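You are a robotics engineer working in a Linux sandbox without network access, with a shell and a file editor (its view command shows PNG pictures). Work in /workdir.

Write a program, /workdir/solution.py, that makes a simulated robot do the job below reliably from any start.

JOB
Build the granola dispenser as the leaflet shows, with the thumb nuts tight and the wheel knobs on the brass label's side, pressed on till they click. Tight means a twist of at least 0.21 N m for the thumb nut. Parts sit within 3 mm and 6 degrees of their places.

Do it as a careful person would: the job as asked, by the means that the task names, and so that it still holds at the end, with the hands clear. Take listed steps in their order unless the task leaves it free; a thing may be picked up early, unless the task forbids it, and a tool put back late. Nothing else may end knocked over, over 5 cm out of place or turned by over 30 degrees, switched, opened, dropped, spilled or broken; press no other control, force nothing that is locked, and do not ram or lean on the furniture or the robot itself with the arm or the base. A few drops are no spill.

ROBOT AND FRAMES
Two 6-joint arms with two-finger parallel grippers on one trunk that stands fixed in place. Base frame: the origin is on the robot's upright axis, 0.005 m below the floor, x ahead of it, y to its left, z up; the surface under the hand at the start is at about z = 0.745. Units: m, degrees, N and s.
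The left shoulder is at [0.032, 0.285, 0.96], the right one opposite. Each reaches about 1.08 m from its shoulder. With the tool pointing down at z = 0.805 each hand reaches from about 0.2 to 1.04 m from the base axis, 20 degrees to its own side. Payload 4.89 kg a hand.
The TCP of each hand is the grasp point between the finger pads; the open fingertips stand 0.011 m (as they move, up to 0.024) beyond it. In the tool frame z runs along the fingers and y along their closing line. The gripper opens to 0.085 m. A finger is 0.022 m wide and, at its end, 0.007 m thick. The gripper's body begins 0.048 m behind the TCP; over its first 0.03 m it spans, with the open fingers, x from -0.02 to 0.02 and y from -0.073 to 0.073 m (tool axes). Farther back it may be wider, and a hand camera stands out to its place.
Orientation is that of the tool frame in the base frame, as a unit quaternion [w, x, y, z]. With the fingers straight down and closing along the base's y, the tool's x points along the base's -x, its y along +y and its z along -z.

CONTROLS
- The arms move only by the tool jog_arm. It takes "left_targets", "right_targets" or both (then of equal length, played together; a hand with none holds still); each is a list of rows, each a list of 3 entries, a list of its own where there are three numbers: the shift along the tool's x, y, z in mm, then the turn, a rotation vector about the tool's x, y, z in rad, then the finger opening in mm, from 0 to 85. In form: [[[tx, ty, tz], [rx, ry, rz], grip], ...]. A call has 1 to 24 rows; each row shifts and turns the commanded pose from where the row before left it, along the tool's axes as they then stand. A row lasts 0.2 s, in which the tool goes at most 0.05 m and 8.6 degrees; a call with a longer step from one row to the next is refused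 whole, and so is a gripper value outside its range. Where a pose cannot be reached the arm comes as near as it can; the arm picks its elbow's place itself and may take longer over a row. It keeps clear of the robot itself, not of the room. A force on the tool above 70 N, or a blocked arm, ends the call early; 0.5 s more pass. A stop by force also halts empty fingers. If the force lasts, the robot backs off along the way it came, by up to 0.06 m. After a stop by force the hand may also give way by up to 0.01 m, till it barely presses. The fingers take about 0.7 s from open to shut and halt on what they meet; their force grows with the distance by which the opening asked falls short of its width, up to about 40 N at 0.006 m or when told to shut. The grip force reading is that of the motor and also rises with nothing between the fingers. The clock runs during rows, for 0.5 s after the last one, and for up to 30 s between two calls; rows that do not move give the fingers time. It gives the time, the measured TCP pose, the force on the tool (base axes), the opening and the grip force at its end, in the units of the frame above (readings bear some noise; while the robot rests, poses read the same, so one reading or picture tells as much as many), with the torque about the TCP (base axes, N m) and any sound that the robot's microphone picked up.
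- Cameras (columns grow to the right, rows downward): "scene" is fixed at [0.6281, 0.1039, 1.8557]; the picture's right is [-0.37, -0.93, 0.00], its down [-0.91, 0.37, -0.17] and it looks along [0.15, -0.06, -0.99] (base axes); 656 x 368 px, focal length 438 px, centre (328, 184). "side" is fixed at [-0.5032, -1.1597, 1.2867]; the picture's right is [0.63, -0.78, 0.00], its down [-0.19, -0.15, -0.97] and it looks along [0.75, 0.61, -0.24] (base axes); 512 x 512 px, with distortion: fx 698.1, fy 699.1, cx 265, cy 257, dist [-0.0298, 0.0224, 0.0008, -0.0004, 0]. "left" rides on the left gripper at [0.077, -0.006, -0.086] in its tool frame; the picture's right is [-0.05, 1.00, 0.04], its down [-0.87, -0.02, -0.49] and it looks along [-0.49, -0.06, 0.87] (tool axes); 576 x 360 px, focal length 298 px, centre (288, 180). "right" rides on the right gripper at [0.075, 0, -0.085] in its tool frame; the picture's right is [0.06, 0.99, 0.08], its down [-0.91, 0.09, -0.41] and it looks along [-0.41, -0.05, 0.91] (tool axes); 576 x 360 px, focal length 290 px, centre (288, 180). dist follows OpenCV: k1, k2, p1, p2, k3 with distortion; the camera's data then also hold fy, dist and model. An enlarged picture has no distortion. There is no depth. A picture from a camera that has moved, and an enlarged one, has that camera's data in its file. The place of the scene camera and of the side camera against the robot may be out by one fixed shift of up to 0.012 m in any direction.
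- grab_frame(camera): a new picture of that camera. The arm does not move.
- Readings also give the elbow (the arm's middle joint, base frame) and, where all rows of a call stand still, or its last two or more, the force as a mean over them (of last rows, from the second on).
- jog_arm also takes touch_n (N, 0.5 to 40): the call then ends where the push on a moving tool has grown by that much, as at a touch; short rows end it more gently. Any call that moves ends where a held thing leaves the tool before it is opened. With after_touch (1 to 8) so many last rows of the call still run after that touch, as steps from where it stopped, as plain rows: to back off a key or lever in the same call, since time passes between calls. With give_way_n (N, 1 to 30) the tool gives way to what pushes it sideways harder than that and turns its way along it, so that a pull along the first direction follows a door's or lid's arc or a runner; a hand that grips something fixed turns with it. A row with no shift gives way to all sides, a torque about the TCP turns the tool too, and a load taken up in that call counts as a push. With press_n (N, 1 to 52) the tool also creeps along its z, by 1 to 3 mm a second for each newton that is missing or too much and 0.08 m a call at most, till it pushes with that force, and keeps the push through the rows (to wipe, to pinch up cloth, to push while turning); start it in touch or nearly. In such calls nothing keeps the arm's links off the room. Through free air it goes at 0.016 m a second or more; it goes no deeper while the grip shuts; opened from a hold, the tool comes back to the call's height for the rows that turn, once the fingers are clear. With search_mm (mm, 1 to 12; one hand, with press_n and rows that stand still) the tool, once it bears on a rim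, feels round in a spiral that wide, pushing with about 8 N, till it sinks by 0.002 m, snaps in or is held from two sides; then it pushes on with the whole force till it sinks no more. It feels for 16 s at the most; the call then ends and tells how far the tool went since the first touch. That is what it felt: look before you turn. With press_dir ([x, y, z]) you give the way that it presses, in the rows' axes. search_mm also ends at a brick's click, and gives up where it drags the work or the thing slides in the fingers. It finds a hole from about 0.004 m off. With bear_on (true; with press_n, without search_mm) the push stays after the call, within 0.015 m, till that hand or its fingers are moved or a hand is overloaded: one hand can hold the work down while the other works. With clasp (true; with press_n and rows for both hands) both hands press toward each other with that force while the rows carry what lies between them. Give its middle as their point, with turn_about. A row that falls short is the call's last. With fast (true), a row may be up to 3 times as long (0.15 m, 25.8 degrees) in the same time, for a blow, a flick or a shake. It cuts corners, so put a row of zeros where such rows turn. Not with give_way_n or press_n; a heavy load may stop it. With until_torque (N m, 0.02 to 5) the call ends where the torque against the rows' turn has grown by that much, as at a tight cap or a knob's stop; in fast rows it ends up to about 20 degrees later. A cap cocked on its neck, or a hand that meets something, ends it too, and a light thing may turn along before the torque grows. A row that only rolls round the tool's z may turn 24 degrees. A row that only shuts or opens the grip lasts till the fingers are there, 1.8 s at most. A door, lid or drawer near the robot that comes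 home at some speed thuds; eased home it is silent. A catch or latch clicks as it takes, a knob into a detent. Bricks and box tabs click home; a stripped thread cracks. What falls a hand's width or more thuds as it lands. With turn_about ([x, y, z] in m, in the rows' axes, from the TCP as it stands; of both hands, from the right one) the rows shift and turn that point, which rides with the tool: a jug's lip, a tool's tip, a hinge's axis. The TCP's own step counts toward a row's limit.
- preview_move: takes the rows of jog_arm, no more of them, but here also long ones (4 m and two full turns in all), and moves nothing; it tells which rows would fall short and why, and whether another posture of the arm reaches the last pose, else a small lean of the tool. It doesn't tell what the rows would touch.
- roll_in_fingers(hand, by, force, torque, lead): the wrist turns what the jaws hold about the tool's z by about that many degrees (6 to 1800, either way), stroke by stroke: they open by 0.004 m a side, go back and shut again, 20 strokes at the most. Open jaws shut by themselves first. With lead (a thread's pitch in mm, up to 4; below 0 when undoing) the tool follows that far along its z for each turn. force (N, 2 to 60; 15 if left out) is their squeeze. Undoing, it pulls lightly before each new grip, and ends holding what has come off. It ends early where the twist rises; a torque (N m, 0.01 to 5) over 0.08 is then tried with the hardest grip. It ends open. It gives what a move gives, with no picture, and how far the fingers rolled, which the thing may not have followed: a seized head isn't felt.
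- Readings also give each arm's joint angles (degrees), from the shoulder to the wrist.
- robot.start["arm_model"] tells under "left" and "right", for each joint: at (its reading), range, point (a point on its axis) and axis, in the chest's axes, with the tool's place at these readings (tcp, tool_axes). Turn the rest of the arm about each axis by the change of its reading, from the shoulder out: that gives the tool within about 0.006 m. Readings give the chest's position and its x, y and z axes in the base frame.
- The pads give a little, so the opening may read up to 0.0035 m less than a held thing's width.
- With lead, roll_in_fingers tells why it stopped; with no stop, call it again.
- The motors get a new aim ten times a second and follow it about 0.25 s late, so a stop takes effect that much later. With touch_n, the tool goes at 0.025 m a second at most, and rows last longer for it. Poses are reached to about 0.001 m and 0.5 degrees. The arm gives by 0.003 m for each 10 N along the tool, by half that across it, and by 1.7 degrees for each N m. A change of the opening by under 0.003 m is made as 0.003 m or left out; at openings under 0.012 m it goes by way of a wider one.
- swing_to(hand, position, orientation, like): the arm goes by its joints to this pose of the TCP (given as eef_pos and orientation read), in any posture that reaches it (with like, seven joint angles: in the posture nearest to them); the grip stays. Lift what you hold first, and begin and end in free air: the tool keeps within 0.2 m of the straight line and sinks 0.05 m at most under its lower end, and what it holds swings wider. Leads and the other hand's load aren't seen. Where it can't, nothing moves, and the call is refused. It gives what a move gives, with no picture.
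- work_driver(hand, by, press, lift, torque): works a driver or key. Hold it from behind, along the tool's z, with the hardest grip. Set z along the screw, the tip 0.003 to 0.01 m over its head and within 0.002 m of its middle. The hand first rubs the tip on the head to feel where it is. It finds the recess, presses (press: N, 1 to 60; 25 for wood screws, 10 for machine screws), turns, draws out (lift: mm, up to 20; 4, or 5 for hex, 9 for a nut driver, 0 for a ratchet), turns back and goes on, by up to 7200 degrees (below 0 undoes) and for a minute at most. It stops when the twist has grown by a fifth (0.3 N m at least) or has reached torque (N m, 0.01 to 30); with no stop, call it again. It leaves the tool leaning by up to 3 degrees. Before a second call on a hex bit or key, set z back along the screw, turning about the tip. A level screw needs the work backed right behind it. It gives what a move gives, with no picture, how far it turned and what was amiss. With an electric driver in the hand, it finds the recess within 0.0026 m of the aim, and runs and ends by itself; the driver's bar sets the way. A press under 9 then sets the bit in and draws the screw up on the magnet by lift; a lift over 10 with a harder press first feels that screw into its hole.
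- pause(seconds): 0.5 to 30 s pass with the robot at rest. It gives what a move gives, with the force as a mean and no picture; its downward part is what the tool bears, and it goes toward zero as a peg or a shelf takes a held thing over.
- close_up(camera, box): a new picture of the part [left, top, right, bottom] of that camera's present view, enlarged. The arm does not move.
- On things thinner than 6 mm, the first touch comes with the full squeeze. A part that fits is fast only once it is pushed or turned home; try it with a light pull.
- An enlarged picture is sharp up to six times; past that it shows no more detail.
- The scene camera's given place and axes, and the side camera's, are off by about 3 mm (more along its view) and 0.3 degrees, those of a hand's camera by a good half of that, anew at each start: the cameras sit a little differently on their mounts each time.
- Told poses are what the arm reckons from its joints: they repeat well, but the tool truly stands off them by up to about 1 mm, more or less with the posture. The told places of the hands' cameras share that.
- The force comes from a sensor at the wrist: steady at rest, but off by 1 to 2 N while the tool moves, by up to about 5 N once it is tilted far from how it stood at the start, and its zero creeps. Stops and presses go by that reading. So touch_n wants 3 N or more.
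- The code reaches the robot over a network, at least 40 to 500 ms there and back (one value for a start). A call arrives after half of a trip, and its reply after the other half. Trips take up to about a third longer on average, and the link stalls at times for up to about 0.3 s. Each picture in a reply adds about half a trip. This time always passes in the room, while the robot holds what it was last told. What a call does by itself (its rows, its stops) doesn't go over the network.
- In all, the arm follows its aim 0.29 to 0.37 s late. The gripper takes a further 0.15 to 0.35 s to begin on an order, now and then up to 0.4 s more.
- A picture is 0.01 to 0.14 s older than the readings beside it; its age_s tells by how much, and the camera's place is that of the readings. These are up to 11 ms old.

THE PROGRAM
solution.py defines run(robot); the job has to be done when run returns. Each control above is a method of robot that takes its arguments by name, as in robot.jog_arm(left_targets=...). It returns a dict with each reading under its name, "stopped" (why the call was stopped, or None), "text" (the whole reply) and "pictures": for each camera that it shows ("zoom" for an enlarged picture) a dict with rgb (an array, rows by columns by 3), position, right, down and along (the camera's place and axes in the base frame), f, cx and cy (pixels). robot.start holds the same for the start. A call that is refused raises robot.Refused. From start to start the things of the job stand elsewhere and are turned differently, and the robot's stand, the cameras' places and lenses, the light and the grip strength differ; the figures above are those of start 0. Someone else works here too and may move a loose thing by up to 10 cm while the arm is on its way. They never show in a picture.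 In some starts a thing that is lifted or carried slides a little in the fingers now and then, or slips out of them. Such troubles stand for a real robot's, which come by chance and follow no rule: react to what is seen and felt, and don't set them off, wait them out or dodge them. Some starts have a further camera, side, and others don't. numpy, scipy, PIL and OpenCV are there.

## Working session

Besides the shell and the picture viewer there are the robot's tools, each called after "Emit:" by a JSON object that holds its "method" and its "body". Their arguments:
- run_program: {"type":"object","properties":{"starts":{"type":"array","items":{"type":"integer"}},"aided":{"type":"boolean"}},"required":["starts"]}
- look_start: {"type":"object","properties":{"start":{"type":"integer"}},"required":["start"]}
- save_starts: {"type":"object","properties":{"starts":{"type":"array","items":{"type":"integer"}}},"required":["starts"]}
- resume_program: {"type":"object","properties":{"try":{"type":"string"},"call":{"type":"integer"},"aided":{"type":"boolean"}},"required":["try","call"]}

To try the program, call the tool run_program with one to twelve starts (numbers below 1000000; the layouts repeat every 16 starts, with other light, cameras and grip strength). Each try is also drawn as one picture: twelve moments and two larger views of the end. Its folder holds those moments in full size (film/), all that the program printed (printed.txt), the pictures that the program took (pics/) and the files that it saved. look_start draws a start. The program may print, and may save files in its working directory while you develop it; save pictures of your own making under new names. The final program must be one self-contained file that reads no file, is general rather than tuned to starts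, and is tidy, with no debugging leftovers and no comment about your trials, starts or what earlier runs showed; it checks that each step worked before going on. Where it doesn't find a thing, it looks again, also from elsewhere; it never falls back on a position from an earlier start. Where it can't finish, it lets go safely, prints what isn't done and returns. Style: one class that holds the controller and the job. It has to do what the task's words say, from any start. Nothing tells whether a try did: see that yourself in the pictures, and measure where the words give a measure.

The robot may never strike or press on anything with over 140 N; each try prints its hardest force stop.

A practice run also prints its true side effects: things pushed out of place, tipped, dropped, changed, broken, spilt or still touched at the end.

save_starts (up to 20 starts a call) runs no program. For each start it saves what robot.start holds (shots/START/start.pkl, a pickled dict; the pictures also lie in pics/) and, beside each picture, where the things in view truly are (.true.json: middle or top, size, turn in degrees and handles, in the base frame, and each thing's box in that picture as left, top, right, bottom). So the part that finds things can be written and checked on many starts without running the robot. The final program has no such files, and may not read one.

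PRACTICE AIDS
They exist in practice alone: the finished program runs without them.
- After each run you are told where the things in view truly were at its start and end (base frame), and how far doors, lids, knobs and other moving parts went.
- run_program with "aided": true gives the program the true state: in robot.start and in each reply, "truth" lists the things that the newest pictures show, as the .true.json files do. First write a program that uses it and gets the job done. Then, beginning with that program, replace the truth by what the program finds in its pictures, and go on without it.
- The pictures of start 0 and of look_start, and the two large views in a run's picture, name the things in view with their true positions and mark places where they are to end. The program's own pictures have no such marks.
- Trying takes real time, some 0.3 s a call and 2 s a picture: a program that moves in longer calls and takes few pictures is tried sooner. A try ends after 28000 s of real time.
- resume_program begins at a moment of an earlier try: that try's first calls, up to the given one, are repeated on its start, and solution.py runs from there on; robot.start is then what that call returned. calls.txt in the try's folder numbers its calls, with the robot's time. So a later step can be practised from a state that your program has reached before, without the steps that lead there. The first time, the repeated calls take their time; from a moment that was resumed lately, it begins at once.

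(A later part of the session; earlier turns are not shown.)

```bash
cd /workdir && cat src/00_head.py src/05_shapes.py
```

```text
"""Builds the granola dispenser with two arms.

The scene camera finds the parts roughly. The hands' cameras, calibrated on the finger pads, fit a
drawing of each part to its edges for the exact pose: on the table, in the fingers and in its place.
A model of the arms picks the hand, the grip and the way. A part that is moved or slips out is looked
for anew, and the step is begun again.

Poses are 4 x 4 matrices in the base frame; lengths are in metres, except in the drawings (mm).
"""
import itertools
from types import SimpleNamespace

import cv2
import numpy as np
from scipy.spatial import ConvexHull
from scipy.spatial.distance import cdist
from scipy.spatial.transform import Rotation

MM = 0.001
HANDS = ("left", "right")
SIDE = {"left": 1.0, "right": -1.0}
UP = np.array([0.0, 0.0, 1.0])


# ---------------------------------------------------------------------------------- geometry

def shift(x=0.0, y=0.0, z=0.0):
    pose = np.eye(4)
    pose[:3, 3] = x, y, z
    return pose


def turn(axis, degrees):
    i, j = {"x": (1, 2), "y": (2, 0), "z": (0, 1)}[axis]
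    pose = np.eye(4)
    pose[i, i] = pose[j, j] = np.cos(np.radians(degrees))
    pose[j, i] = np.sin(np.radians(degrees))
    pose[i, j] = -pose[j, i]
    return pose


def nudge(six):
    """The pose made of a shift and a rotation vector."""
    pose = shift(*six[:3])
    pose[:3, :3] = cv2.Rodrigues(np.array(six[3:6], float))[0]
    return pose


def inv(pose):
    return np.linalg.inv(pose)


def about(frame, move):
    """A move that is given in a frame, as seen from outside that frame."""
    return frame @ move @ inv(frame)


def carry(pose, points):
    return points @ pose[:3, :3].T + pose[:3, 3]


def unit(vectors):
    return vectors / (np.linalg.norm(vectors, axis=-1, keepdims=True) + 1e-12)


def heading(vector):
    return np.degrees(np.arctan2(vector[1], vector[0]))


def angle_between(a, b):
    return np.degrees(np.arccos(np.clip(unit(a) @ unit(b), -1, 1)))


def rotvec(pose):
    return Rotation.from_matrix(pose[:3, :3]).as_rotvec()


def gap(a, b):
    """How far two poses lie apart, in metres and in degrees."""
    return np.linalg.norm(a[:3, 3] - b[:3, 3]), np.degrees(np.linalg.norm(rotvec(inv(a) @ b)))


def best_of(fits):
    """Of results that each end with their merit, the one with the most."""
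    return max(fits, key=lambda fit: fit[-1])


# ------------------------------------------------------------------------------------ solids
# A shape is a list of boxes and rods; one marked "cut" is taken out of those before it.

def box(length, width, bottom, top, x=0.0, y=0.0, cut=False, frame=np.eye(4), rod=False, seen=True):
    pose = frame @ shift(x * MM, y * MM, (bottom + top) / 2 * MM)
    half = np.array([length, width, top - bottom]) / 2 * MM
    return SimpleNamespace(pose=pose, back=inv(pose), half=half, cut=cut, rod=rod, seen=seen)


def rod(diameter, bottom, top, **more):
    return box(diameter, diameter, bottom, top, rod=True, **more)


def beyond(solid, points):
    """How far points lie beyond each pair of a solid's faces; all below zero means inside."""
    local = np.abs(carry(solid.back, points))
    if solid.rod:
        return np.stack([np.hypot(local[..., 0], local[..., 1]), local[..., 2]], -1) - solid.half[1:]
    return local - solid.half


def inside(shape, points):
    filled = np.zeros(points.shape[:-1], bool)
    for solid in shape:
        filled[beyond(solid, points).max(-1) < 0] = not solid.cut
    return filled


def distance_to(shape, points):
    """Distance of points from a shape, with its hollows counted as filled."""
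    nearest = np.full(points.shape[:-1], np.inf)
    for solid in shape:
        if not solid.cut:
            over = beyond(solid, points)
            nearest = np.minimum(nearest, np.linalg.norm(np.maximum(over, 0), axis=-1) + np.minimum(over.max(-1), 0))
    return nearest


def hides(shape, points, eye):
    """Which points the shape hides from the eye."""
    spans = []
    for solid in shape:
        start = carry(solid.back, points)
        way = unit(carry(solid.back, eye) - start) + 1e-9
        ends = np.stack([(-solid.half - start) / way, (solid.half - start) / way])
        enter, leave = ends.min(0).max(1), ends.max(0).min(1)
        if solid.rod:
            a = (way[:, :2] ** 2).sum(1)
            b = (way[:, :2] * start[:, :2]).sum(1)
            root = np.sqrt(np.maximum(b * b - a * ((start[:, :2] ** 2).sum(1) - solid.half[0] ** 2), 0))
            enter, leave = np.maximum(enter, (-b - root) / a), np.minimum(leave, (-b + root) / a)
        spans.append((enter, leave))
    probes = np.maximum(np.concatenate(spans), 0) + 0.4 * MM
    filled = np.zeros(probes.shape, bool)
    for solid, (enter, leave) in zip(shape, spans):
        filled[(probes > enter) & (probes < leave)] = not solid.cut
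    return (filled & (probes < np.linalg.norm(eye - points, axis=1))).any(0)


def creases(shape, spacing):
    """Points along a shape's edges, and the edges' directions there."""
    rows = []
    for solid in (solid for solid in shape if solid.seen):
        local = []
        if solid.rod:
            count = max(24, int(2 * np.pi * solid.half[0] / spacing))
            for angle, end in itertools.product(np.arange(count) * 2 * np.pi / count, (-1, 1)):
                out = np.array([np.cos(angle), np.sin(angle), 0])
                local.append(((out + end * UP) * solid.half, np.cross(UP, out), out))
        else:
            for axis, a, b in itertools.product(range(3), (-1, 1), (-1, 1)):
                along, first, second = np.roll(np.eye(3), -axis, 0)
                count = int(2 * solid.half[axis] / spacing)
                for part in (np.arange(count) + 0.5) / max(count, 1) * 2 - 1:
                    local.append(((part * along + a * first + b * second) * solid.half, along, first))
        placed = np.array(local) @ solid.pose[:3, :3].T
        placed[:, 0] += solid.pose[:3, 3]
        rows.append(placed)
    points, along, first = np.concatenate(rows).transpose(1, 0, 2)
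    second = np.cross(along, first)
    around = sum(inside(shape, points + 0.1 * MM * (a * first + b * second)).astype(int)
                 for a, b in itertools.product((-1, 1), repeat=2))
    return points[around % 2 == 1], along[around % 2 == 1]


def flanks(shape, eye, spacing):
    """Points along the outlines of a shape's rods as the eye sees them, and their directions."""
    points, along = [np.zeros((0, 3))], [np.zeros((0, 3))]
    for solid in shape:
        local = carry(solid.back, eye)
        if solid.rod and solid.seen and not solid.cut and np.hypot(*local[:2]) > 3 * solid.half[0]:
            heights = np.arange(spacing / 2 - solid.half[2], solid.half[2], spacing)
            for side in (-1, 1):
                angle = np.arctan2(local[1], local[0]) + side * np.arccos(solid.half[0] / np.hypot(*local[:2]))
                rim = solid.half[0] * np.array([np.cos(angle), np.sin(angle), 0])
                points.append(carry(solid.pose, rim + heights[:, None] * UP))
                along.append(np.tile(solid.pose[:3, 2], (len(heights), 1)))
    return np.concatenate(points), np.concatenate(along)


def walls(length, width, bottom, top, thick):
    return ([box(thick, width, bottom, top, x=side * (length - thick) / 2) for side in (-1, 1)]
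            + [box(length, thick, bottom, top, y=side * (width - thick) / 2) for side in (-1, 1)])


# ------------------------------------------------------------------------------------- parts
# Drawn at their largest size, each from the middle of its foot; the wheel from its middle.
# The brass label is on the base's -y side, and the wheel's long axle end points along -y.

BAY, POST = 51, 126
AXLE, EASEL = turn("x", 90), turn("y", 31)
DRAWINGS = {
    "base": [box(292.5, 138.3, 2, 14.8), box(280, 80, 10, 16, seen=False)]
    + [solid for x in (-BAY, BAY) for solid in (box(90.8, 65, 16, 19.5, x), box(85.6, 59.6, 16, 19.5, x, cut=True))]
    + [solid for x in (-POST, POST) for solid in (rod(23.6, 16, 83.4, x=x), rod(7.8, 83.4, 106, x=x))],
    "bridge": [box(284, 58, 0, 10)] + [box(35, 31, 0, 10, x, cut=True) for x in (-BAY, BAY)]
    + [rod(9.5, 0, 10, x=x, cut=True) for x in (-POST, POST)],
    "dish": [box(84, 58, 0, 16), box(79, 53, 3, 16, cut=True)],
    "nut": [rod(16, 0, 5), rod(30, 5, 15), rod(8.5, 0, 15, cut=True)],
    "chute": [box(34, 30, 2, 22), box(54, 44, 22, 76), box(48, 38, 25, 76, cut=True), box(28, 24, 0, 25, cut=True),
              box(9.2, 44, 43.4, 76, cut=True)],
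    "wheel": [rod(8, -25.2, 42.8, frame=AXLE), rod(16, -17, 17, frame=AXLE)]
    + [box(41.7, 3, -17, 17, frame=AXLE @ turn("z", angle)) for angle in (0, 60, 120)],
    "knob": [rod(20, 0, 12), rod(34, 12, 24), rod(8.5, 0, 16, cut=True)],
    "hopper": [box(61, 51, 0, 14.3), box(55, 45, 0, 12, cut=True, seen=False), box(48, 38, 12, 14.3, cut=True),
               box(94, 58, 117.7, 118), box(88, 52, 117.7, 118, cut=True)],
    "lid": [box(87, 51, 0.5, 6.5), box(95.8, 59.6, 6.5, 9.6), box(39.4, 12, 9.6, 27)],
    # The leaflet's lowest part, with its picture of the dispenser from above.
    "leaflet": [box(1, 420, 0, 100, 0.5, frame=EASEL), box(9, 440, 90, 110, cut=True, seen=False, frame=EASEL),
                box(0.6, 136, 11, 75, y=-124, frame=EASEL), box(1.2, 90, 30, 57, y=-124, frame=EASEL)],
    "pads": [box(22, 6.65, -26.2, 11.3, y=side * 46) for side in (-1, 1)]
    + [box(16, 7, -25, 5, y=side * 52.8, seen=False) for side in (-1, 1)]
    + [box(5, 110, 8.5, 12, x=side * 11, cut=True, seen=False) for side in (-1, 1)],
}
# What the fingers and the arm have to keep off.
BODIES = dict(DRAWINGS, dish=[box(84, 58, 0, 3)] + walls(84, 58, 0, 16, 2.5),
              bridge=[box(67, 58, 0, 10)] + [solid for side in (-1, 1) for solid in (
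                  box(284, 13.5, 0, 10, y=side * 22.25), box(73.5, 58, 0, 10, side * 105.25))],
              wheel=[rod(8, -26, 43, frame=AXLE), rod(42, -17, 17, frame=AXLE)],
              leaflet=[box(120, 450, 0, 310, 55, frame=turn("y", 27)), box(180, 450, 0, 30, 95)],
              hopper=[box(62, 52, 0, 30), box(94, 58, 30, 60)] + walls(94, 58, 60, 118, 3))
# Height of a drawing's origin when the part rests on the table.
RESTING = dict.fromkeys(DRAWINGS, 0.0) | {"wheel": 18.9}
# How else a part may lie after a fall: turns about its own axes.
TOPPLED = {"nut": (("x", 36), ("x", 90), ("x", 180)), "knob": (("x", 60), ("x", 90), ("x", 180)),
           "dish": (("x", 180), ("y", 90)), "lid": (("x", 180),),
           "chute": (("x", 90), ("y", 90)), "hopper": (("x", 90), ("y", 90))}


def grip(width, middle, depth, cost=0.0, spin=0, pitch=0):
    """A way to hold a part: width between the pads, middle of the contact, and how far the fingertips go past that.

    The closing line is turned by spin from the part's y, and the hand by pitch from above. From a cost of
    MAKESHIFT on, a grip only serves to move the part on the table.
    """
    return SimpleNamespace(width=width, middle=middle, depth=depth, cost=cost, spin=spin, pitch=pitch)


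MAKESHIFT = 6
GRIPS = {
    "dish": [grip(58, (0, 0, 12), 7), grip(2.5, (40.7, 0, 12), 7, 6, spin=90), grip(58, (0, 0, 8), 6, 6, pitch=180)],
    "bridge": [grip(58, (0, 0, 8), 6), grip(58, (25, 0, 8), 6, 6), grip(58, (50, 0, 8), 6, 9),
               grip(67, (0, 0, 8), 6, 10, spin=90)],
    "nut": [grip(30, (0, 0, 10), 6), grip(30, (0, 0, 8), 5.5, 6, pitch=180)]
    + [grip(30, (0, 0, 10), 12.5, 6, pitch=pitch) for pitch in (-90, 90)],
    "chute": [grip(54, (0, 0, 65), 13, spin=90), grip(44, (0, 0, 65), 13, 0.3),
              grip(54, (0, 0, 45), 12, 6, spin=90, pitch=90), grip(44, (0, 0, 45), 12, 6, pitch=90)]
    + [grip(69.7, (0, 0, 65), 13, 8, spin=spin) for spin in (-51, 51)],
    "wheel": [grip(69, (0, -8.8, 0), 12), grip(8, (0, -40, 0), 10, 6, spin=90), grip(41.7, (0, 0, 0), 12, 7, spin=90)],
    "knob": [grip(34, (0, 0, 18), 14), grip(34, (0, 0, 16), 6.5, 6, pitch=180)]
    + [grip(34, (0, 0, 18), 12.5, 6, pitch=pitch) for pitch in (-90, 90)],
    "hopper": [grip(58, (0, 0, 105), 15), grip(58, (28, 0, 103), 17, 1), grip(3, (45.5, 0, 108), 12, 6, spin=90),
               grip(58, (42, 0, 100), 17, 8)],
    "lid": [grip(12, (0, 0, 21), 8), grip(40, (0, 0, 21), 8, 1, spin=90), grip(59.6, (0, 0, 8), 9, 6, pitch=180)],
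}
# Where a part shows its colour (a rectangle's half sides and height), and the ranges of its warmth
# (red over blue), greenness (green over red) and brightness. The plainest to tell come first.
COLOURS = {
    "bridge": ((100, 22, 10), (-0.06, 0.12), (-0.07, 0.06), (90, 256)),
    "base": ((100, 55, 14), (0.02, 0.5), (-0.27, -0.01), (25, 170)),
    "lid": ((35, 22, 9.6), (-0.4, -0.02), (0.06, 0.45), (40, 220)),
    "knob": ((7, 7, 24), (-0.1, 0.22), (-0.1, 0.06), (0, 110)),
    "wheel": ((8, 10, 8), (0.22, 0.8), (-0.5, -0.13), (50, 200)),
    "nut": ((7, 7, 15), (0.08, 0.7), (-0.22, 0.02), (40, 240)),
    "hopper": ((27, 22, 13), (-0.3, 0.13), (-0.02, 0.35), (45, 190)),
    "chute": ((25, 20, 72), (-0.05, 0.15), (-0.09, 0.05), (100, 256)),
    "dish": ((20, 10, 3), (-0.06, 0.14), (-0.07, 0.05), (40, 256)),
}
AREA, AREA_SIZE, CELL = shift(0.46, -0.9), (0.76, 1.8), 2 * MM  # where parts are looked for, and how finely
OVERVIEWS = ((0.78, 0.25, 15), (0.75, 0.55, 15), (0.62, 0.2, 0), (0.95, 0.15, 25), (0.95, 0.5, 25))  # x, y and lean
SPOTTED = 0.25  # the least merit of a part that is found anew
PROVEN = 75  # the least evidence, in edge points, for a part that is looked at from several sides
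SINGLE = ("leaflet", "base", "bridge")  # there are two of everything else
ROUND = ("nut", "knob")
FLIPS = {"wheel": (0, 180)}  # turns after which a part looks nearly, but not quite, the same
SEEN = 0.36  # a part counts as seen when this share of its edges is found
TILTS = (0, *(sign * tilt for tilt in (10, 20, 30, 38, 45, 52, 60) for sign in (-1, 1)))
# Where each part belongs: on which part, how high over the table, and how deep it goes in.
SEATS = {
    "dish": ("base", 15.2, 4.3), "bridge": ("base", 83.8, 25), "nut": ("bridge", 93.8, 15),
    "chute": ("bridge", 71.6, 22), "wheel": ("chute", 119.2, 50), "knob": ("chute", 119.2, 12),
    "hopper": ("chute", 136, 12), "lid": ("hopper", 247.5, 6.5),
}
PITCH, TORQUE = 1.25, 0.33  # the studs' thread (mm), and the twist (N m) that the nuts are given
RUN_DOWN = (1300, 5000)  # a nut that runs down its stud properly turns by so many degrees
# Close fits on a loose part: the mouth's length and width, and 1 for a collar or -1 for a plug.
MOUTHS = {"hopper": (55, 45, 1), "lid": (87, 51, -1)}
```

```bash
cd /workdir && cat src/40_job.py
```

```text
    # ------------------------------------------------------------------------------- handling

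    def part(self, kind, side=0):
        """The part of that kind that sits on one side (-1 or 1) of the dispenser, or None."""
        return next((thing for thing in self.things if thing.kind == kind and thing.side in (0, side)), None)

    def loose(self, kind=None):
        return [thing for thing in self.things if kind in (None, thing.kind) and thing.side is None]

    def movable(self, *but):
        """The parts that lie about on the table."""
        return [thing for thing in self.standing(*but) if thing.side is None and thing.kind in GRIPS]

    def follow(self, move):
        """Notes that the dispenser has moved, with all that is on it."""
        for thing in self.things:
            if thing.side is not None:
                thing.pose = move @ thing.pose

    def height(self, kind, mounted):
        return self.table + self.scale * MM * (SEATS[kind][1] if mounted and kind in SEATS else RESTING[kind])

    def seat(self, kind, side):
        """The pose that a part is to end in, from the present pose of the part that bears it, or else of the base."""
        bearer = self.part(SEATS[kind][0], side) or self.part("base")
        pose = bearer.pose @ shift(z=self.height(kind, True) - self.height(bearer.kind, True))
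        if pose[:3, 1] @ self.part("base").pose[:3, 1] < 0:
            pose = pose @ turn("z", 180)
        pose = pose @ self.at({"bridge": 0, "nut": POST}.get(kind, BAY) * (side - bearer.side))
        return pose @ AXLE @ self.at(z=31) if kind == "knob" else pose

    def screens(self, thing):
        """What may hide a thing from a camera: the things near it and those in the hands."""
        near = [(one.kind, one.pose) for one in self.standing(thing) if gap(one.pose, thing.pose)[0] < 0.3]
        near += [(one.kind, self.tool(hand) @ one.in_hand) for hand, one in self.held.items()
                 if one is not None and one is not thing]
        return [((BODIES if kind == "hopper" else DRAWINGS)[kind], self.sized(pose)) for kind, pose in near]

    def look_at(self, hand, thing, reach, swing, flips=(0,)):
        """Corrects a thing's pose by the hand's camera. Tells whether it is there."""
        view = self.snap(hand, self.around(thing.kind, thing.pose, reach + 0.004))
        below = self.height(thing.kind, thing.side is not None) - thing.pose[2, 3]
        expected = shift(z=below * (abs(below) < 3 * MM and thing.pose[2, 2] > 0.999)) @ thing.pose
        screens = self.screens(thing)
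        pose, share = best_of(self.locate(view, thing.kind, expected @ turn("z", flip), reach, swing, screens)
                              for flip in flips)
        note('look', thing.kind, 'moved', pp(inv(thing.pose) @ pose))
        if share > SEEN:
            thing.pose = pose
        return share > SEEN

    def confirm(self, hand, thing, reach, swing):
        """Corrects a thing's pose, or gives it up as lost. A part that bears others tells where the dispenser is."""
        before = thing.pose
        if not self.look_at(hand, thing, reach, swing, FLIPS.get(thing.kind, [0]) if thing.side is None else [0]):
            thing.lost = True
            self.part("base").lost = thing.side is not None
            raise RuntimeError(f"the {thing.kind} isn't where it was")
        if gap(thing.pose, before)[1] > 90:
            raise RuntimeError(f"the {thing.kind} lies the other way round")
        if thing.side is not None and thing.kind in [seat[0] for seat in SEATS.values()]:
            seen = thing.pose
            self.follow(self.level(seen, 0) @ inv(self.level(before, 0)))
            thing.pose = seen

    def look_in_hand(self, hand):
        """Measures how the held part sits in the fingers: it may have slid outward."""
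        thing = self.held[hand]
        view = self.snap(hand, self.around(thing.kind, self.tool(hand) @ thing.in_hand, 0.012))
        pose = view.tool @ thing.in_hand
        frame = view.tool @ shift(*carry(thing.in_hand, thing.hold.middle))
        slides = self.grid(frame[:3, [0, 2]].T, 0.013, MM)
        rough = self.search([view], thing.kind, [pose], slides[slides @ frame[:3, 2] > -1.5 * MM])
        spread = (3, 0.4, 3, 0.7, 0.7, 0.7)
        kept = self.refine([view], thing.kind, pose, spread, frame=frame, reaches=(1.0, 0.8, 0.5))
        slid = self.refine([view], thing.kind, rough, spread, frame=frame)
        pose, share = slid if slid[1] > kept[1] + 0.1 else kept
        note('in hand change', pp(inv(frame) @ pose @ inv(thing.in_hand) @ inv(view.tool) @ frame))
        if share < SEEN:
            raise RuntimeError(f"the {thing.kind} doesn't sit well in the fingers")
        thing.in_hand = inv(view.tool) @ pose

    def back_off(self, hand):
        self.slide(hand, self.aim[hand] @ shift(z=-APPROACH), 0.012, still=1)

    def pick(self, thing, grasp):
        """Shuts the fingers on a thing."""
        hand, hold = grasp.hand, grasp.hold
        thing.pose = thing.pose @ grasp.twist
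        self.park(self.other(hand))
        self.opening[hand] = hold.opening
        self.travel(hand, thing.pose @ hold.pose @ shift(z=-APPROACH))
        self.confirm(hand, thing, 0.012, 8)
        goal = thing.pose @ hold.pose
        self.slide(hand, goal @ shift(z=-0.045))
        if not self.slide(hand, goal, 0.005, still=1, touch_n=5)["stopped"] and self.look_at(hand, thing, 0.004, 3):
            if gap(self.tool(hand), thing.pose @ hold.pose)[0] > 1.5 * MM:
                self.slide(hand, thing.pose @ hold.pose, 0.003, touch_n=5)
            self.set_fingers(hand, 0)
            note('width', self.width(hand), hold.width)
            if max(hold.width - 3.5 * MM, 0.7 * MM) < self.width(hand) < hold.width + 2.5 * MM:
                thing.in_hand, thing.hold, self.held[hand] = inv(hold.pose), hold, thing
                return
            self.set_fingers(hand, hold.opening)
        thing.lost = True
        self.slide(hand, goal @ shift(z=-APPROACH), 0.012)
        raise RuntimeError(f"the fingers missed the {thing.kind}")

    def vantage(self, hand, near, thing):
        """A pose close to a given one from which the hand's camera sees much of a thing, past what the hand holds."""
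        lens, load = self.lenses[hand], self.held[hand]
        mounted = [(BODIES[one.kind], self.sized(one.pose)) for one in self.standing(thing) if one.side is not None]
        best, best_merit = near, -1.0
        for way, bearing, up in [(0, 0, 0)] + list(itertools.product((0.04, 0.08, 0.12), range(0, 360, 45), (0, 0.04))):
            pose = shift(*turn("z", heading(near[:3, 1]) + bearing)[:2, 0] * way, up) @ near
            screens = mounted + [(finger_screen(self.width(hand)), pose)]
            if load is not None:
                screens.append((BODIES[load.kind], pose @ self.sized(load.in_hand)))
            view = SimpleNamespace(pose=pose @ self.mount[hand], f=lens["f"], centre=np.array([lens["cx"], lens["cy"]]),
                                   size=np.array(lens["rgb"].shape[1::-1]), screens=screens)
            merit = len(self.outline(view, thing.kind, self.sized(thing.pose))[0]) * (1 - 2.5 * (way + up))
            if merit > best_merit and self.free(hand, pose, 0.012):
                best, best_merit = pose, merit
        return best

    def bring(self, grasp, side):
        """Brings the held part to the mouth of its seat. Gives the seat."""
        hand, thing = grasp.hand, self.held[grasp.hand]
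        bearer, depth = self.part(SEATS[thing.kind][0], side), SEATS[thing.kind][2] * self.scale * MM

        def before_seat(way):
            return self.seat(thing.kind, side) @ shift(z=depth + way) @ grasp.twist @ inv(thing.in_hand)

        self.travel(hand, self.vantage(hand, before_seat(STANDOFF), bearer))
        self.confirm(hand, bearer, 0.008, 3)
        self.look_in_hand(hand)
        self.travel(hand, before_seat(STANDOFF))
        self.settle(hand, before_seat(0.004), carry(self.sized(thing.in_hand), self.corners[thing.kind]), 0.7 * MM)
        return self.seat(thing.kind, side)

    def short(self, hand, seat):
        """How far the held part still is from being home."""
        return (inv(seat) @ self.tool(hand) @ self.held[hand].in_hand)[2, 3]

    def advance(self, hand, seat, way, **options):
        return self.slide(hand, shift(*-way * seat[:3, 2]) @ self.aim[hand], 0.0025 if way > 0 else 0.006, **options)

    def hook(self, hand, seat):
        """Starts a close fit by one corner: dips that corner, draws it snug, and levels the part about it."""
        kind = self.held[hand].kind
        length, width, outward = MOUTHS[kind]
        corner = seat @ self.at(length / 2, width / 2, SEATS[kind][2])
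        rest = inv(corner @ shift(z=0.004)) @ self.aim[hand]
        stages = ((1.6, 3, 4.5), (1.6, -2.8, 4.5), (-1.6, -2.8, 4.5), (-1.6, -3.5, 0), (0, -4, 0))
        stops = [corner @ nudge([aside * outward * MM] * 2 + [height * MM, -dip / width, dip / length, 0]) @ rest
                 for aside, height, dip in stages]
        self.slide(hand, stops[0], still=1)
        self.jog(hand, [pose for a, b in zip(stops, stops[1:]) for pose in self.line(a, b, 0.002, 2) + [b]], touch_n=8)

    def insert(self, hand, seat):
        """Eases the held part into its seat, feeling round for the opening if it sticks. Tells whether it is home."""
        home = min(0.4 * SEATS[self.held[hand].kind][2], 2.5) * MM
        way = (-self.tool(hand)[:3, :3].T @ seat[:3, 2]).tolist()
        note('at mouth', pp(inv(seat) @ self.tool(hand) @ self.held[hand].in_hand))
        if self.held[hand].kind in MOUTHS:
            self.hook(hand, seat)
            note('after hook', pp(inv(seat) @ self.tool(hand) @ self.held[hand].in_hand))
        self.advance(hand, seat, self.short(hand, seat) + 0.005, touch_n=6)
        note('after descent', pp(inv(seat) @ self.tool(hand) @ self.held[hand].in_hand))
        if self.short(hand, seat) > home:
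            self.jog(hand, [], still=5 + int(self.short(hand, seat) / 0.003), press_n=7, press_dir=way)
            note('after press', pp(inv(seat) @ self.tool(hand) @ self.held[hand].in_hand))
        if self.short(hand, seat) > home:
            self.jog(hand, [], still=3, press_n=8, press_dir=way, search_mm=3)
            note('after search', pp(inv(seat) @ self.tool(hand) @ self.held[hand].in_hand))
        return -4 * MM < self.short(hand, seat) < home

    def work_down(self, hand, seat):
        """Lowers the held bridge over its studs. Tells whether it is home.

        Where it sticks, the hand yields to what pushes it sideways and moves it to and fro under a light push.
        """
        way, unloaded = -self.tool(hand)[:3, :3].T @ seat[:3, 2], self.wrench(hand)
        note('at mouth', pp(inv(seat) @ self.tool(hand) @ self.held[hand].in_hand))
        self.advance(hand, seat, self.short(hand, seat) + 0.005, touch_n=4)
        note('after descent', pp(inv(seat) @ self.tool(hand) @ self.held[hand].in_hand))
        for reach, bearing in itertools.product((2, 3, 4), (90, 0, 45, 135)):
            if self.short(hand, seat) < 2 * MM:
                break
            push = self.wrench(hand) - unloaded
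            eased = shift(*0.3 * MM * push[:2]) @ self.aim[hand] @ nudge([0, 0, 0, *-0.03 * push[5] * way])
            swing = np.outer(np.sin(np.linspace(0, 2 * np.pi, 21)), (seat @ turn("z", bearing))[:3, 0] * reach * MM)
            self.jog(hand, [shift(*aside) @ eased for aside in swing], still=2, press_n=5, press_dir=way.tolist())
            note('after wiggle', pp(inv(seat) @ self.tool(hand) @ self.held[hand].in_hand))
        return abs(self.short(hand, seat)) < 3 * MM

    def thread(self, hand, seat, entered):
        """Feels for the pin that the held part goes over, with light touches. Tells whether it has gone over it."""
        before = self.aim[hand]
        for aside, bearing in [(0, 0)] + [(1.3, bearing) for bearing in (90, 270, 30, 210, 150, 330)]:
            self.settle(hand, shift(*(seat @ turn("z", bearing))[:3, 0] * aside * MM) @ before)
            touched = self.advance(hand, seat, self.short(hand, seat) + 0.006, touch_n=4)["stopped"]
            note('thread', aside, bearing, pp(inv(seat) @ self.tool(hand) @ self.held[hand].in_hand))
            if self.short(hand, seat) < entered:
                return bool(touched)
            self.advance(hand, seat, -0.004)
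        return False

    def slip_on(self, hand, seat):
        """Pushes the held knob over its axle as far as it goes lightly."""
        done = self.thread(hand, seat, 3.5 * MM)
        self.advance(hand, seat, -0.001)
        return done

    def screw_on(self, hand, seat):
        """Turns the held nut down its stud till it is tight. Tells whether it is; one that jams is taken off."""
        if not self.thread(hand, seat, 10.5 * MM):
            return False
        rolled = 0
        while rolled < RUN_DOWN[1]:
            reply = self.roll(hand, 1800, lead=PITCH, torque=TORQUE)
            rolled += abs(reply["fingers rolled"])
            note('rolled', self.short(hand, seat), int(rolled))
            if "torque asked" in reply["text"] and rolled > RUN_DOWN[0]:
                return True
            if reply["stopped"]:
                break
        for _ in range(4):
            if self.roll(hand, -1800, lead=-PITCH, torque=2 * TORQUE)["stopped"]:
                break
        self.set_fingers(hand, 0)
        return False

    def roll(self, hand, degrees, **options):
        reply = self.call("roll_in_fingers", hand=hand, by=degrees, **options)
        self.aim[hand], self.opening[hand] = self.tool(hand), self.width(hand)
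        return reply

    def release(self, hand, pose):
        """Leaves the held part at the pose that it rests in."""
        thing, self.held[hand] = self.held[hand], None
        thing.pose = pose
        self.set_fingers(hand, thing.hold.opening)
        self.back_off(hand)

    def set_down(self, hand, pose):
        """Sets the held part on the table."""
        self.travel(hand, shift(z=STANDOFF) @ pose @ inv(self.held[hand].in_hand))
        self.advance(hand, np.eye(4), 0.04, touch_n=4)
        self.release(hand, pose)

    def put_in(self, grasp, side):
        """Puts the held part into its seat, and sees that it stays there."""
        hand, thing = grasp.hand, self.held[grasp.hand]
        join = {"bridge": self.work_down, "nut": self.screw_on, "knob": self.slip_on}.get(thing.kind, self.insert)
        for _ in range(2):
            seat = self.bring(grasp, side)
            if join(hand, seat):
                break
            self.advance(hand, seat, self.short(hand, seat) - SEATS[thing.kind][2] * MM - STANDOFF)
        else:
            raise RuntimeError(f"the {thing.kind} doesn't go in")
        thing.side = side
        self.release(hand, seat @ grasp.twist)
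        if thing.kind != "knob":  # a knob is proved by its click
            self.confirm(hand, thing, 0.006, 3)
        note('result', pp(inv(seat) @ thing.pose))

    # -------------------------------------------------------------------------------- the job
    # Each step tells whether it is finished; it is begun anew till it is.

    def move_over(self, plans):
        """Moves a thing on the table by the best of some plans. Tells whether there was one."""
        for plan in self.cheapest(plans, 1):
            note('move over', plan.thing.kind, round(plan.cost, 2), plan.take.hand, 'tilt', plan.take.hold.tilt)
            turned_over = self.toppled(plan.thing)
            self.pick(plan.thing, plan.take)
            self.set_down(plan.take.hand, plan.leave.pose @ plan.leave.twist)
            plan.thing.lost = turned_over
            return True
        return False

    def fetch_from_behind(self, kind):
        """Fetches forward the parts that those of a kind would bar the way to, once they are in their places."""
        coming = [SimpleNamespace(kind=kind, pose=self.seat(kind, side)) for side in (-1, 1)]
        fixed = self.standing(*self.movable())
        for thing in self.movable() * 2:  # the second round takes those that the first has cleared the way to
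            others = self.standing(thing)
            barred = not self.reachable(thing, others + coming) and (
                self.reachable(thing, others) or not self.reachable(thing, fixed + coming))
            if barred and not self.move_over(self.detours(thing)):
                self.move_over(self.clearings([thing]))
        return True

    def add(self, kind, side):
        """Adds a part to the dispenser, or first makes a move on the table that helps toward that."""
        if self.part(kind, side) is None:
            seat = self.seat(kind, side)
            plan = self.plan(self.loose(kind), seat)
            if plan.leave.pose is seat:
                self.pick(plan.thing, plan.take)
                self.put_in(plan.leave, side)
            else:
                self.move_over([plan])
        return self.part(kind, side) is not None

    def make_way(self):
        """Moves aside the parts that keep the dispenser from being drawn within reach."""
        if self.strain(self.part("base").pose) < BEARABLE or self.plan_draw(self.loose()).strain < BEARABLE:
            return True
        way = [SimpleNamespace(kind="base", pose=pose) for pose in self.plan_draw(self.loose("leaflet")).way]
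        barring = (thing for thing in self.movable() if self.leeway(thing, thing.pose, way) < 0.012)
        return not any(self.move_over(self.detours(thing, reserved=way)) for thing in barring)

    def draw_near(self):
        """Slides the dispenser by its bridge plate to where both nuts and both knobs can be reached."""
        base, bridge = self.part("base"), self.part("bridge")
        plan = self.plan_draw(self.loose()) if self.strain(base.pose) > BEARABLE else None
        if plan is None or plan.strain > self.strain(base.pose) - MM:
            return True
        take, hand = plan.take, plan.take.hand
        goal = plan.move @ bridge.pose @ take.twist @ take.hold.pose
        note('draw', pp(inv(base.pose) @ plan.move @ base.pose), self.strain(base.pose), plan.strain, take.hold.tilt)
        self.pick(bridge, take)
        before, self.held[hand] = self.tool(hand), None
        goal[2, 3] = before[2, 3]
        self.jog(hand, self.line(self.aim[hand], goal, 0.005, 2), still=1, touch_n=25)
        self.follow(self.level(self.tool(hand) @ inv(before) @ base.pose, base.pose[2, 3]) @ inv(base.pose))
        self.set_fingers(hand, take.hold.opening)
        self.back_off(hand)
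        self.confirm(hand, base, 0.008, 3)
        return self.strain(base.pose) < plan.strain + BEARABLE

    @staticmethod
    def level(pose, height):
        """A pose set upright, at a height."""
        return shift(*pose[:2, 3], height) @ turn("z", heading(pose[:3, 1]) - 90)

    def squeeze(self, side):
        """Presses a knob on between the fingers of one hand: one on its face, the other on the axle's far end."""
        knob = self.part("knob", side)
        things = self.standing(knob, self.part("wheel", side))

        def astride(stance, aside=0.0, back=0.0):
            return self.seat("wheel", side) @ self.at(y=aside - 13.5) @ stance @ shift(z=-0.006 - back)

        def cost(hand, stance):
            return self.parked(hand) + self.effort(hand, astride(stance), WIDE_OPEN, things)

        stances = [turn("y", tilt) @ DOWN @ turn("z", flip) for tilt in TILTS for flip in (0, 180)]
        hand, stance = min(itertools.product(HANDS, stances), key=lambda choice: cost(*choice))
        self.park(self.other(hand))
        self.opening[hand] = WIDE_OPEN
        self.travel(hand, astride(stance, -4, APPROACH))
        self.confirm(hand, self.part("chute", side), 0.008, 3)
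        self.settle(hand, astride(stance, -4, 0.045))
        # The open fingers barely span both, so they pass the knob's rim first and then feel their way past the axle.
        blocked = self.slide(hand, astride(stance, -4, 0.012), 0.004, touch_n=4)["stopped"]
        for aside in () if blocked else (0, 1, -1, 2):
            self.slide(hand, astride(stance, aside, 0.012), 0.002)
            self.settle(hand, astride(stance, aside, 0.012))
            if not self.slide(hand, astride(stance, aside), 0.003, touch_n=4)["stopped"]:
                self.opening[hand] = 0.055
                self.jog(hand, [], still=5)
                note('squeeze', self.width(hand), 0.081 * self.scale, self.clicks, aside)
                if self.width(hand) < 0.075 * self.scale:
                    knob.side, knob.lost = None, True
                self.jog(hand, [astride(stance, -1.1)], still=1)  # leaves the wheel in the middle of the chute
                self.set_fingers(hand, WIDE_OPEN)
                break
        self.slide(hand, self.aim[hand] @ shift(z=-0.012), 0.004)
        self.slide(hand, astride(stance, -2, 0.016), 0.002)
        self.back_off(hand)

    def fit_knob(self, kind, side):
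        """Adds a knob and squeezes it till it clicks."""
        if self.part(kind, side) is None:
            self.clicks = 0
        if self.add(kind, side) and not self.clicks:
            self.squeeze(side)
        return self.clicks > 0 and self.part(kind, side) is not None

    def empty_hands(self):
        """Puts what a hand still holds back where it was taken, or else at a free place."""
        for hand, thing in self.held.items():
            if thing is not None:
                poses = [thing.pose] + self.spots(thing, next(self.rests(thing.kind)), 360)
                self.set_down(hand, next((pose for pose in poses if self.effort(
                    hand, pose @ inv(thing.in_hand), thing.hold.opening, self.standing()) < np.inf), thing.pose))
                thing.lost = True

    def attempt(self, step, *arguments):
        """Does a step, and tells whether it is done.

        After a mishap it empties the hands, looks for what is lost and begins anew, unless the same keeps happening.
        """
        troubles = []
        for _ in range(14):
            try:
                self.empty_hands()
                self.find_lost()
                if step(*arguments):
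                    return True
            except self.mishaps as trouble:
                troubles.append(str(trouble))
                if troubles.count(str(trouble)) > 3:
                    break
                print(f"Trying again: {trouble}.")
        return False

    def clear_off(self):
        """Lets go of everything and takes both arms away from the work."""
        for step in (self.empty_hands, lambda: self.park("left"), lambda: self.park("right")):
            try:
                step()
            except self.mishaps as trouble:
                print(f"Not clear of the work: {trouble}.")

    def steps(self):
        """The leaflet's steps in their order, each with its name, method and arguments."""
        far = 1 if self.part("base").pose[0, 0] > 0 else -1

        def pair(kind, method=self.add):
            return [(f"first {kind}", method, kind, far), (f"second {kind}", method, kind, -far)]

        def ready(kind):
            return f"making ready for the {kind}", self.fetch_from_behind, kind

        return [*pair("dish"),
                ready("bridge"), ("bridge", self.add, "bridge", 0),
                ("making way for the base", self.make_way), ("drawing the base near", self.draw_near),
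                *pair("nut"),
                ready("chute"), *pair("chute"),
                *pair("wheel"),
                *pair("knob", self.fit_knob),
                ready("hopper"), *pair("hopper"),
                *pair("lid")]

    def build(self):
        left = [("the whole job, as the parts or the label weren't found",)]
        if self.attempt(self.survey) and self.attempt(self.read_label):
            left = self.steps()
            while left and self.attempt(*left[0][1:]):
                del left[0]
        self.clear_off()
        print("Not done: " + ", ".join(step[0] for step in left) + "." if left else "The dispenser is built.")
```

```bash
cd /workdir && cat src/30_plan.py; cat runs/038_start115/printed.txt; echo ----; cat runs/038_start119/printed.txt; ls runs/038_start115 runs/038_start119
```

```text
    # ------------------------------------------------------------------------------- planning

    def holds(self, kind):
        """The ways to hold a part, each with the tool's pose in the part's frame."""
        for way, flip, tilt in itertools.product(GRIPS[kind], (0, 180), TILTS):
            if flip and not any(way.middle[:2]):
                continue
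            width, pose = way.width * self.scale * MM, turn("y", tilt) @ DOWN
            pad = carry(pose @ shift(z=fingertip(width)), PAD)
            pose[2, 3] = -way.depth * self.scale * MM - pad[:, 2].min()
            pose[0, 3] = -pad[np.abs(pad[:, 2] + pose[2, 3]) < 2 * MM, 0].mean()
            contact = self.at(*way.middle) @ turn("z", way.spin + flip) @ turn("y", way.pitch)
            yield SimpleNamespace(pose=contact @ pose, middle=contact[:3, 3], tilt=tilt, cost=way.cost,
                                  width=width, opening=min(width + SLACK, WIDE_OPEN))

    @staticmethod
    def twists(kind, seated):
        """The turns that leave a part as good as it was."""
        if kind == "wheel":
            return [turn("y", angle) for angle in (range(-60, 61, 10) if seated else [0])]
        return [turn("z", angle) for angle in range(0, 360, 15 if kind in ROUND else 180)]

    def effort(self, hand, pose, opening, things, via=()):
        """What it costs to come in to a pose along the tool's axis, and to pass others; infinite if it can't."""
        way = []
        for stop in (pose, pose @ shift(z=-0.035), pose @ shift(z=-APPROACH), *via):
            way.append(arm_joints(hand, stop))
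            if way[-1] is None or abs(way[-1][5]) > 160:
                return np.inf
        least = 0.1
        for joints in way:
            least = min(least, self.room(hand, joints, opening, things, alone=True))
            if least < 1.0 * MM:
                return np.inf
        elbow = min(joints[2] for joints in way)
        return (max(0, 6 - least / MM) * 0.6 + max(0, 30 - elbow) * 0.12 + abs(way[0][5]) / 300
                + (angle_between(pose[:3, 2], -UP) / 45) ** 2)

    def grasp(self, hand, hold, thing, pose, others, seated=False):
        """The best way for a hand to have a thing at a pose with a given hold, among other things."""
        best = SimpleNamespace(hand=hand, hold=hold, pose=pose, twist=None, cost=np.inf)
        if seated and (hold.cost >= MAKESHIFT or thing.kind == "nut" and hold.tilt):
            return best
        for twist in self.twists(thing.kind, seated):
            things = others + [SimpleNamespace(kind=thing.kind, pose=pose @ twist)]
            via = [pose @ self.at(z=SEATS[thing.kind][2]) @ shift(z=STANDOFF) @ twist @ hold.pose] if seated else []
            cost = hold.cost / 2 + self.effort(hand, pose @ twist @ hold.pose, hold.opening, things, via)
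            if cost < best.cost:
                best.twist, best.cost = twist, cost
        best.cost += 0.4 * self.parked(hand)
        return best

    def grasps(self, thing, pose, others, seated=False):
        """One grasp for each hand and hold, always in the same order."""
        for hold, hand in itertools.product(self.holds(thing.kind), HANDS):
            yield self.grasp(hand, hold, thing, pose, others, seated)

    def reachable(self, thing, others, cost=6.0):
        return any(grasp.cost < cost for grasp in self.grasps(thing, thing.pose, others))

    @staticmethod
    def cheapest(grasps, count=3):
        return sorted((grasp for grasp in grasps if grasp.cost < np.inf), key=lambda grasp: grasp.cost)[:count]

    def inland(self, points):
        """How far points lie inside the stretch of the table that the parts were laid out on."""
        return -(points[..., :2] @ self.bounds[:, :2].T + self.bounds[:, 2]).max(-1)

    def spots(self, thing, rest, period, reserved=()):
        """Free poses to set a thing down at, turned within a period, at the roomiest and nearest places."""
        others = self.standing(thing) + list(reserved)
        points = np.mgrid[0.5:1:0.02, -0.7:0.7:0.02, self.table:self.table:1j].reshape(3, -1).T
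        points = points[self.inland(points) > 0.035]
        room = np.min([distance_to(BODIES[one.kind], carry(inv(self.sized(one.pose)), points + height * UP))
                       for one in others for height in (0.005, 0.07)], axis=0)
        merit = np.minimum(room, 0.11) - 0.1 * np.linalg.norm(points[:, :2] - [0.62, 0], axis=1)
        chosen = []
        for point in points[np.argsort(-merit)]:
            if len(chosen) < 8 and all(np.linalg.norm(point - other) > 0.08 for other in chosen):
                chosen.append(point)
        poses = [shift(*point) @ turn("z", angle) @ rest for point in chosen for angle in range(0, period, 20)]
        return [pose for pose in poses if self.leeway(thing, pose, others) > 0.012]

    def leeway(self, thing, pose, others=None):
        """How far a thing would be, at a pose, from some other things or from all of them."""
        corners = carry(self.sized(pose), self.corners[thing.kind])
        others = self.standing(thing) if others is None else others
        return self.room_around(np.c_[corners, np.zeros(len(corners))], others)

    def detours(self, thing, ends=None, reserved=()):
        """Plans that move a thing to where it can be taken for one of the given grasps, or else from straight above."""
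        others, rest = self.standing(thing), next(self.rests(thing.kind))
        takes = self.cheapest(self.grasps(thing, thing.pose, others))
        if ends is None:
            ends = [SimpleNamespace(hand=hand, hold=next(self.holds(thing.kind)), cost=0) for hand in HANDS]
        for spot in self.spots(thing, rest, self.period(thing.kind, rest), reserved) if takes and ends else ():
            onward = min(self.grasp(end.hand, end.hold, thing, spot, others).cost + 2 * end.cost for end in ends)
            for take in takes if onward < np.inf else ():
                leave = self.grasp(take.hand, take.hold, thing, spot, others)
                yield SimpleNamespace(thing=thing, take=take, leave=leave, cost=take.cost + leave.cost + onward + 2)

    @staticmethod
    def toppled(thing):
        return angle_between(thing.pose[:3, 2], UP) > 32

    def rightings(self, thing):
        """Plans that turn a toppled thing about the closing line: upright, or else first onto its side."""
        others = self.standing(thing)
        takes = self.cheapest(self.grasps(thing, thing.pose, others), 24)

        def onward(spot):
            slant = shift(*self.middle(thing.kind, spot)) @ turn("z", heading(spot[:3, 2])) @ turn("y", 45) @ DOWN
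            return min(10, *(self.effort(hand, slant @ shift(z=-0.02) @ turn("z", flip), 0.05, others)
                             for hand in HANDS for flip in (0, 180)))

        for take, lean in itertools.product(takes, (0, -70, 70, -90, 90)):
            rest = shift(z=0.004) @ self.lying(thing.kind, nudge([0, 0, 0, *np.radians(lean) * take.hold.pose[:3, 1]]))
            if angle_between((rest @ take.hold.pose)[:3, 2], -UP) >= 61:
                continue
            for spot in self.spots(thing, rest, 360)[:36]:
                cost = take.cost + self.effort(take.hand, spot @ take.hold.pose, take.hold.opening, others)
                if cost < np.inf:
                    yield SimpleNamespace(thing=thing, take=take, leave=SimpleNamespace(pose=spot, twist=np.eye(4)),
                                          cost=cost + (abs(lean) / 7 + onward(spot) if lean else 0))

    def clearings(self, things, seat=None):
        """Plans that move away another thing, which bars the way to one of the things or to their seat."""
        for other in self.movable(*things):
            if any(self.reachable(thing, self.standing(thing, other), np.inf) for thing in things) and (
                    seat is None or self.cheapest(self.grasps(things[0], seat, self.standing(other), seated=True))):
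                yield from (plan for plan in self.detours(other) if gap(plan.leave.pose, other.pose)[0] > 0.1)

    def plan(self, things, seat):
        """Chooses a thing and the grasps to take and to leave it.

        That is one of the given things, to its seat or to a better pose on the table, or a thing that bars the way.
        """
        toppled = list(filter(self.toppled, things))
        if toppled:
            things, plans = toppled, [plan for thing in toppled for plan in self.rightings(thing)]
        else:
            ends = list(self.grasps(things[0], seat, self.standing(), seated=True))
            plans = [SimpleNamespace(thing=thing, take=take, leave=leave, cost=take.cost + 2 * leave.cost)
                     for thing in things
                     for take, leave in zip(self.grasps(thing, thing.pose, self.standing(thing)), ends)]
            if min(plan.cost for plan in plans) > 7:
                plans += [plan for thing in things for plan in self.detours(thing, self.cheapest(ends))]
        if not self.cheapest(plans):
            plans = self.clearings(things, seat)
        for plan in self.cheapest(plans):
            note('plan cost', round(plan.cost, 2), plan.take.hand, 'tilt', plan.take.hold.tilt, 'w', round(plan.take.hold.width, 3), plan.thing.kind, 'direct', plan.leave.pose is seat)
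            return plan
        for thing in things:
            thing.lost = True
        raise RuntimeError(f"no arm can bring a {things[0].kind} to its place")

    def strain(self, pose):
        """How far out of easy reach the work on the nuts, knobs and hoppers lies when the base stands at a pose.

        A label that faces away from the robot counts too, as the knobs can't be pushed on from straight behind.
        """
        places = np.array([(side * x, y, 0) for x, y in ((POST, 0), (BAY, -185), (BAY, 0)) for side in (-1, 1)]) * MM
        reaches = cdist(carry(self.sized(pose), places)[:, :2], [SHOULDER[hand][:2] for hand in HANDS]).min(1)
        reaches[-2:] += 0.03  # the arms reach less far at the hoppers' height
        return max(0.0, reaches.max() - EASY_REACH) + max(0.0, 35 - abs(heading(-pose[:3, 1]))) / 500

    def plan_draw(self, others):
        """The grasp on the bridge and the shortest slide past other things that best bring the dispenser in reach."""
        base, bridge = self.part("base"), self.part("bridge")
        takes = self.cheapest(self.grasps(bridge, bridge.pose, self.standing(bridge)), 8)
        centre = shift(*base.pose[:3, 3])
        moves = [(np.linalg.norm(way) + abs(angle) / 500, shift(*way) @ about(centre, turn("z", angle)))
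                 for way in self.grid(np.eye(3)[:2], 0.3, 0.015) for angle in range(-90, 91, 10)]
        for _, move in sorted(moves, key=lambda one: one[0] + 6 * self.strain(one[1] @ base.pose)):
            way = self.line(base.pose, move @ base.pose, 0.02)[::-1]
            if all(self.inland(carry(self.sized(pose), self.corners["base"])).min() > -0.02
                   and self.leeway(base, pose, others) > 0.01 for pose in way):
                for take in takes:
                    goal, *via = (pose @ inv(base.pose) @ bridge.pose @ take.twist @ take.hold.pose for pose in way)
                    if self.effort(take.hand, goal, take.hold.opening, others, via) < np.inf:
                        return SimpleNamespace(take=take, move=move, way=way, strain=self.strain(way[0]))
        return SimpleNamespace(take=None, way=[], strain=self.strain(base.pose))
Trying again: the fingers missed the nut.
Trying again: the nut slipped out of the fingers.
solution.py:976: RuntimeWarning: invalid value encountered in divide
  score = np.minimum(*sums[:, 100:-100, 100:-100] / np.float32(100 * np.bincount(lengthwise))[:, None, None])
Trying again: no arm can bring a nut to its place.
Trying again: a nut is nowhere to be seen.
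Trying again: a nut is nowhere to be seen.
Trying again: a nut is nowhere to be seen.
Not done: second nut, making ready for the chute, first chute, second chute, first wheel, second wheel, first knob, second knob, making ready for the hopper, first hopper, second hopper, first lid, second lid.
----
Trying again: the nut slipped out of the fingers.
Trying again: the fingers missed the nut.
Trying again: the chute slipped out of the fingers.
Trying again: the hopper slipped out of the fingers.
Trying again: no arm can bring a hopper to its place.
Trying again: no arm can bring a hopper to its place.
Trying again: no arm can bring a hopper to its place.
Not done: second hopper, first lid, second lid.
runs/038_start115:
calls.txt
film
film.png
pics
printed.txt
solution.py

runs/038_start119:
calls.txt
film
film.png
pics
printed.txt
solution.py
```

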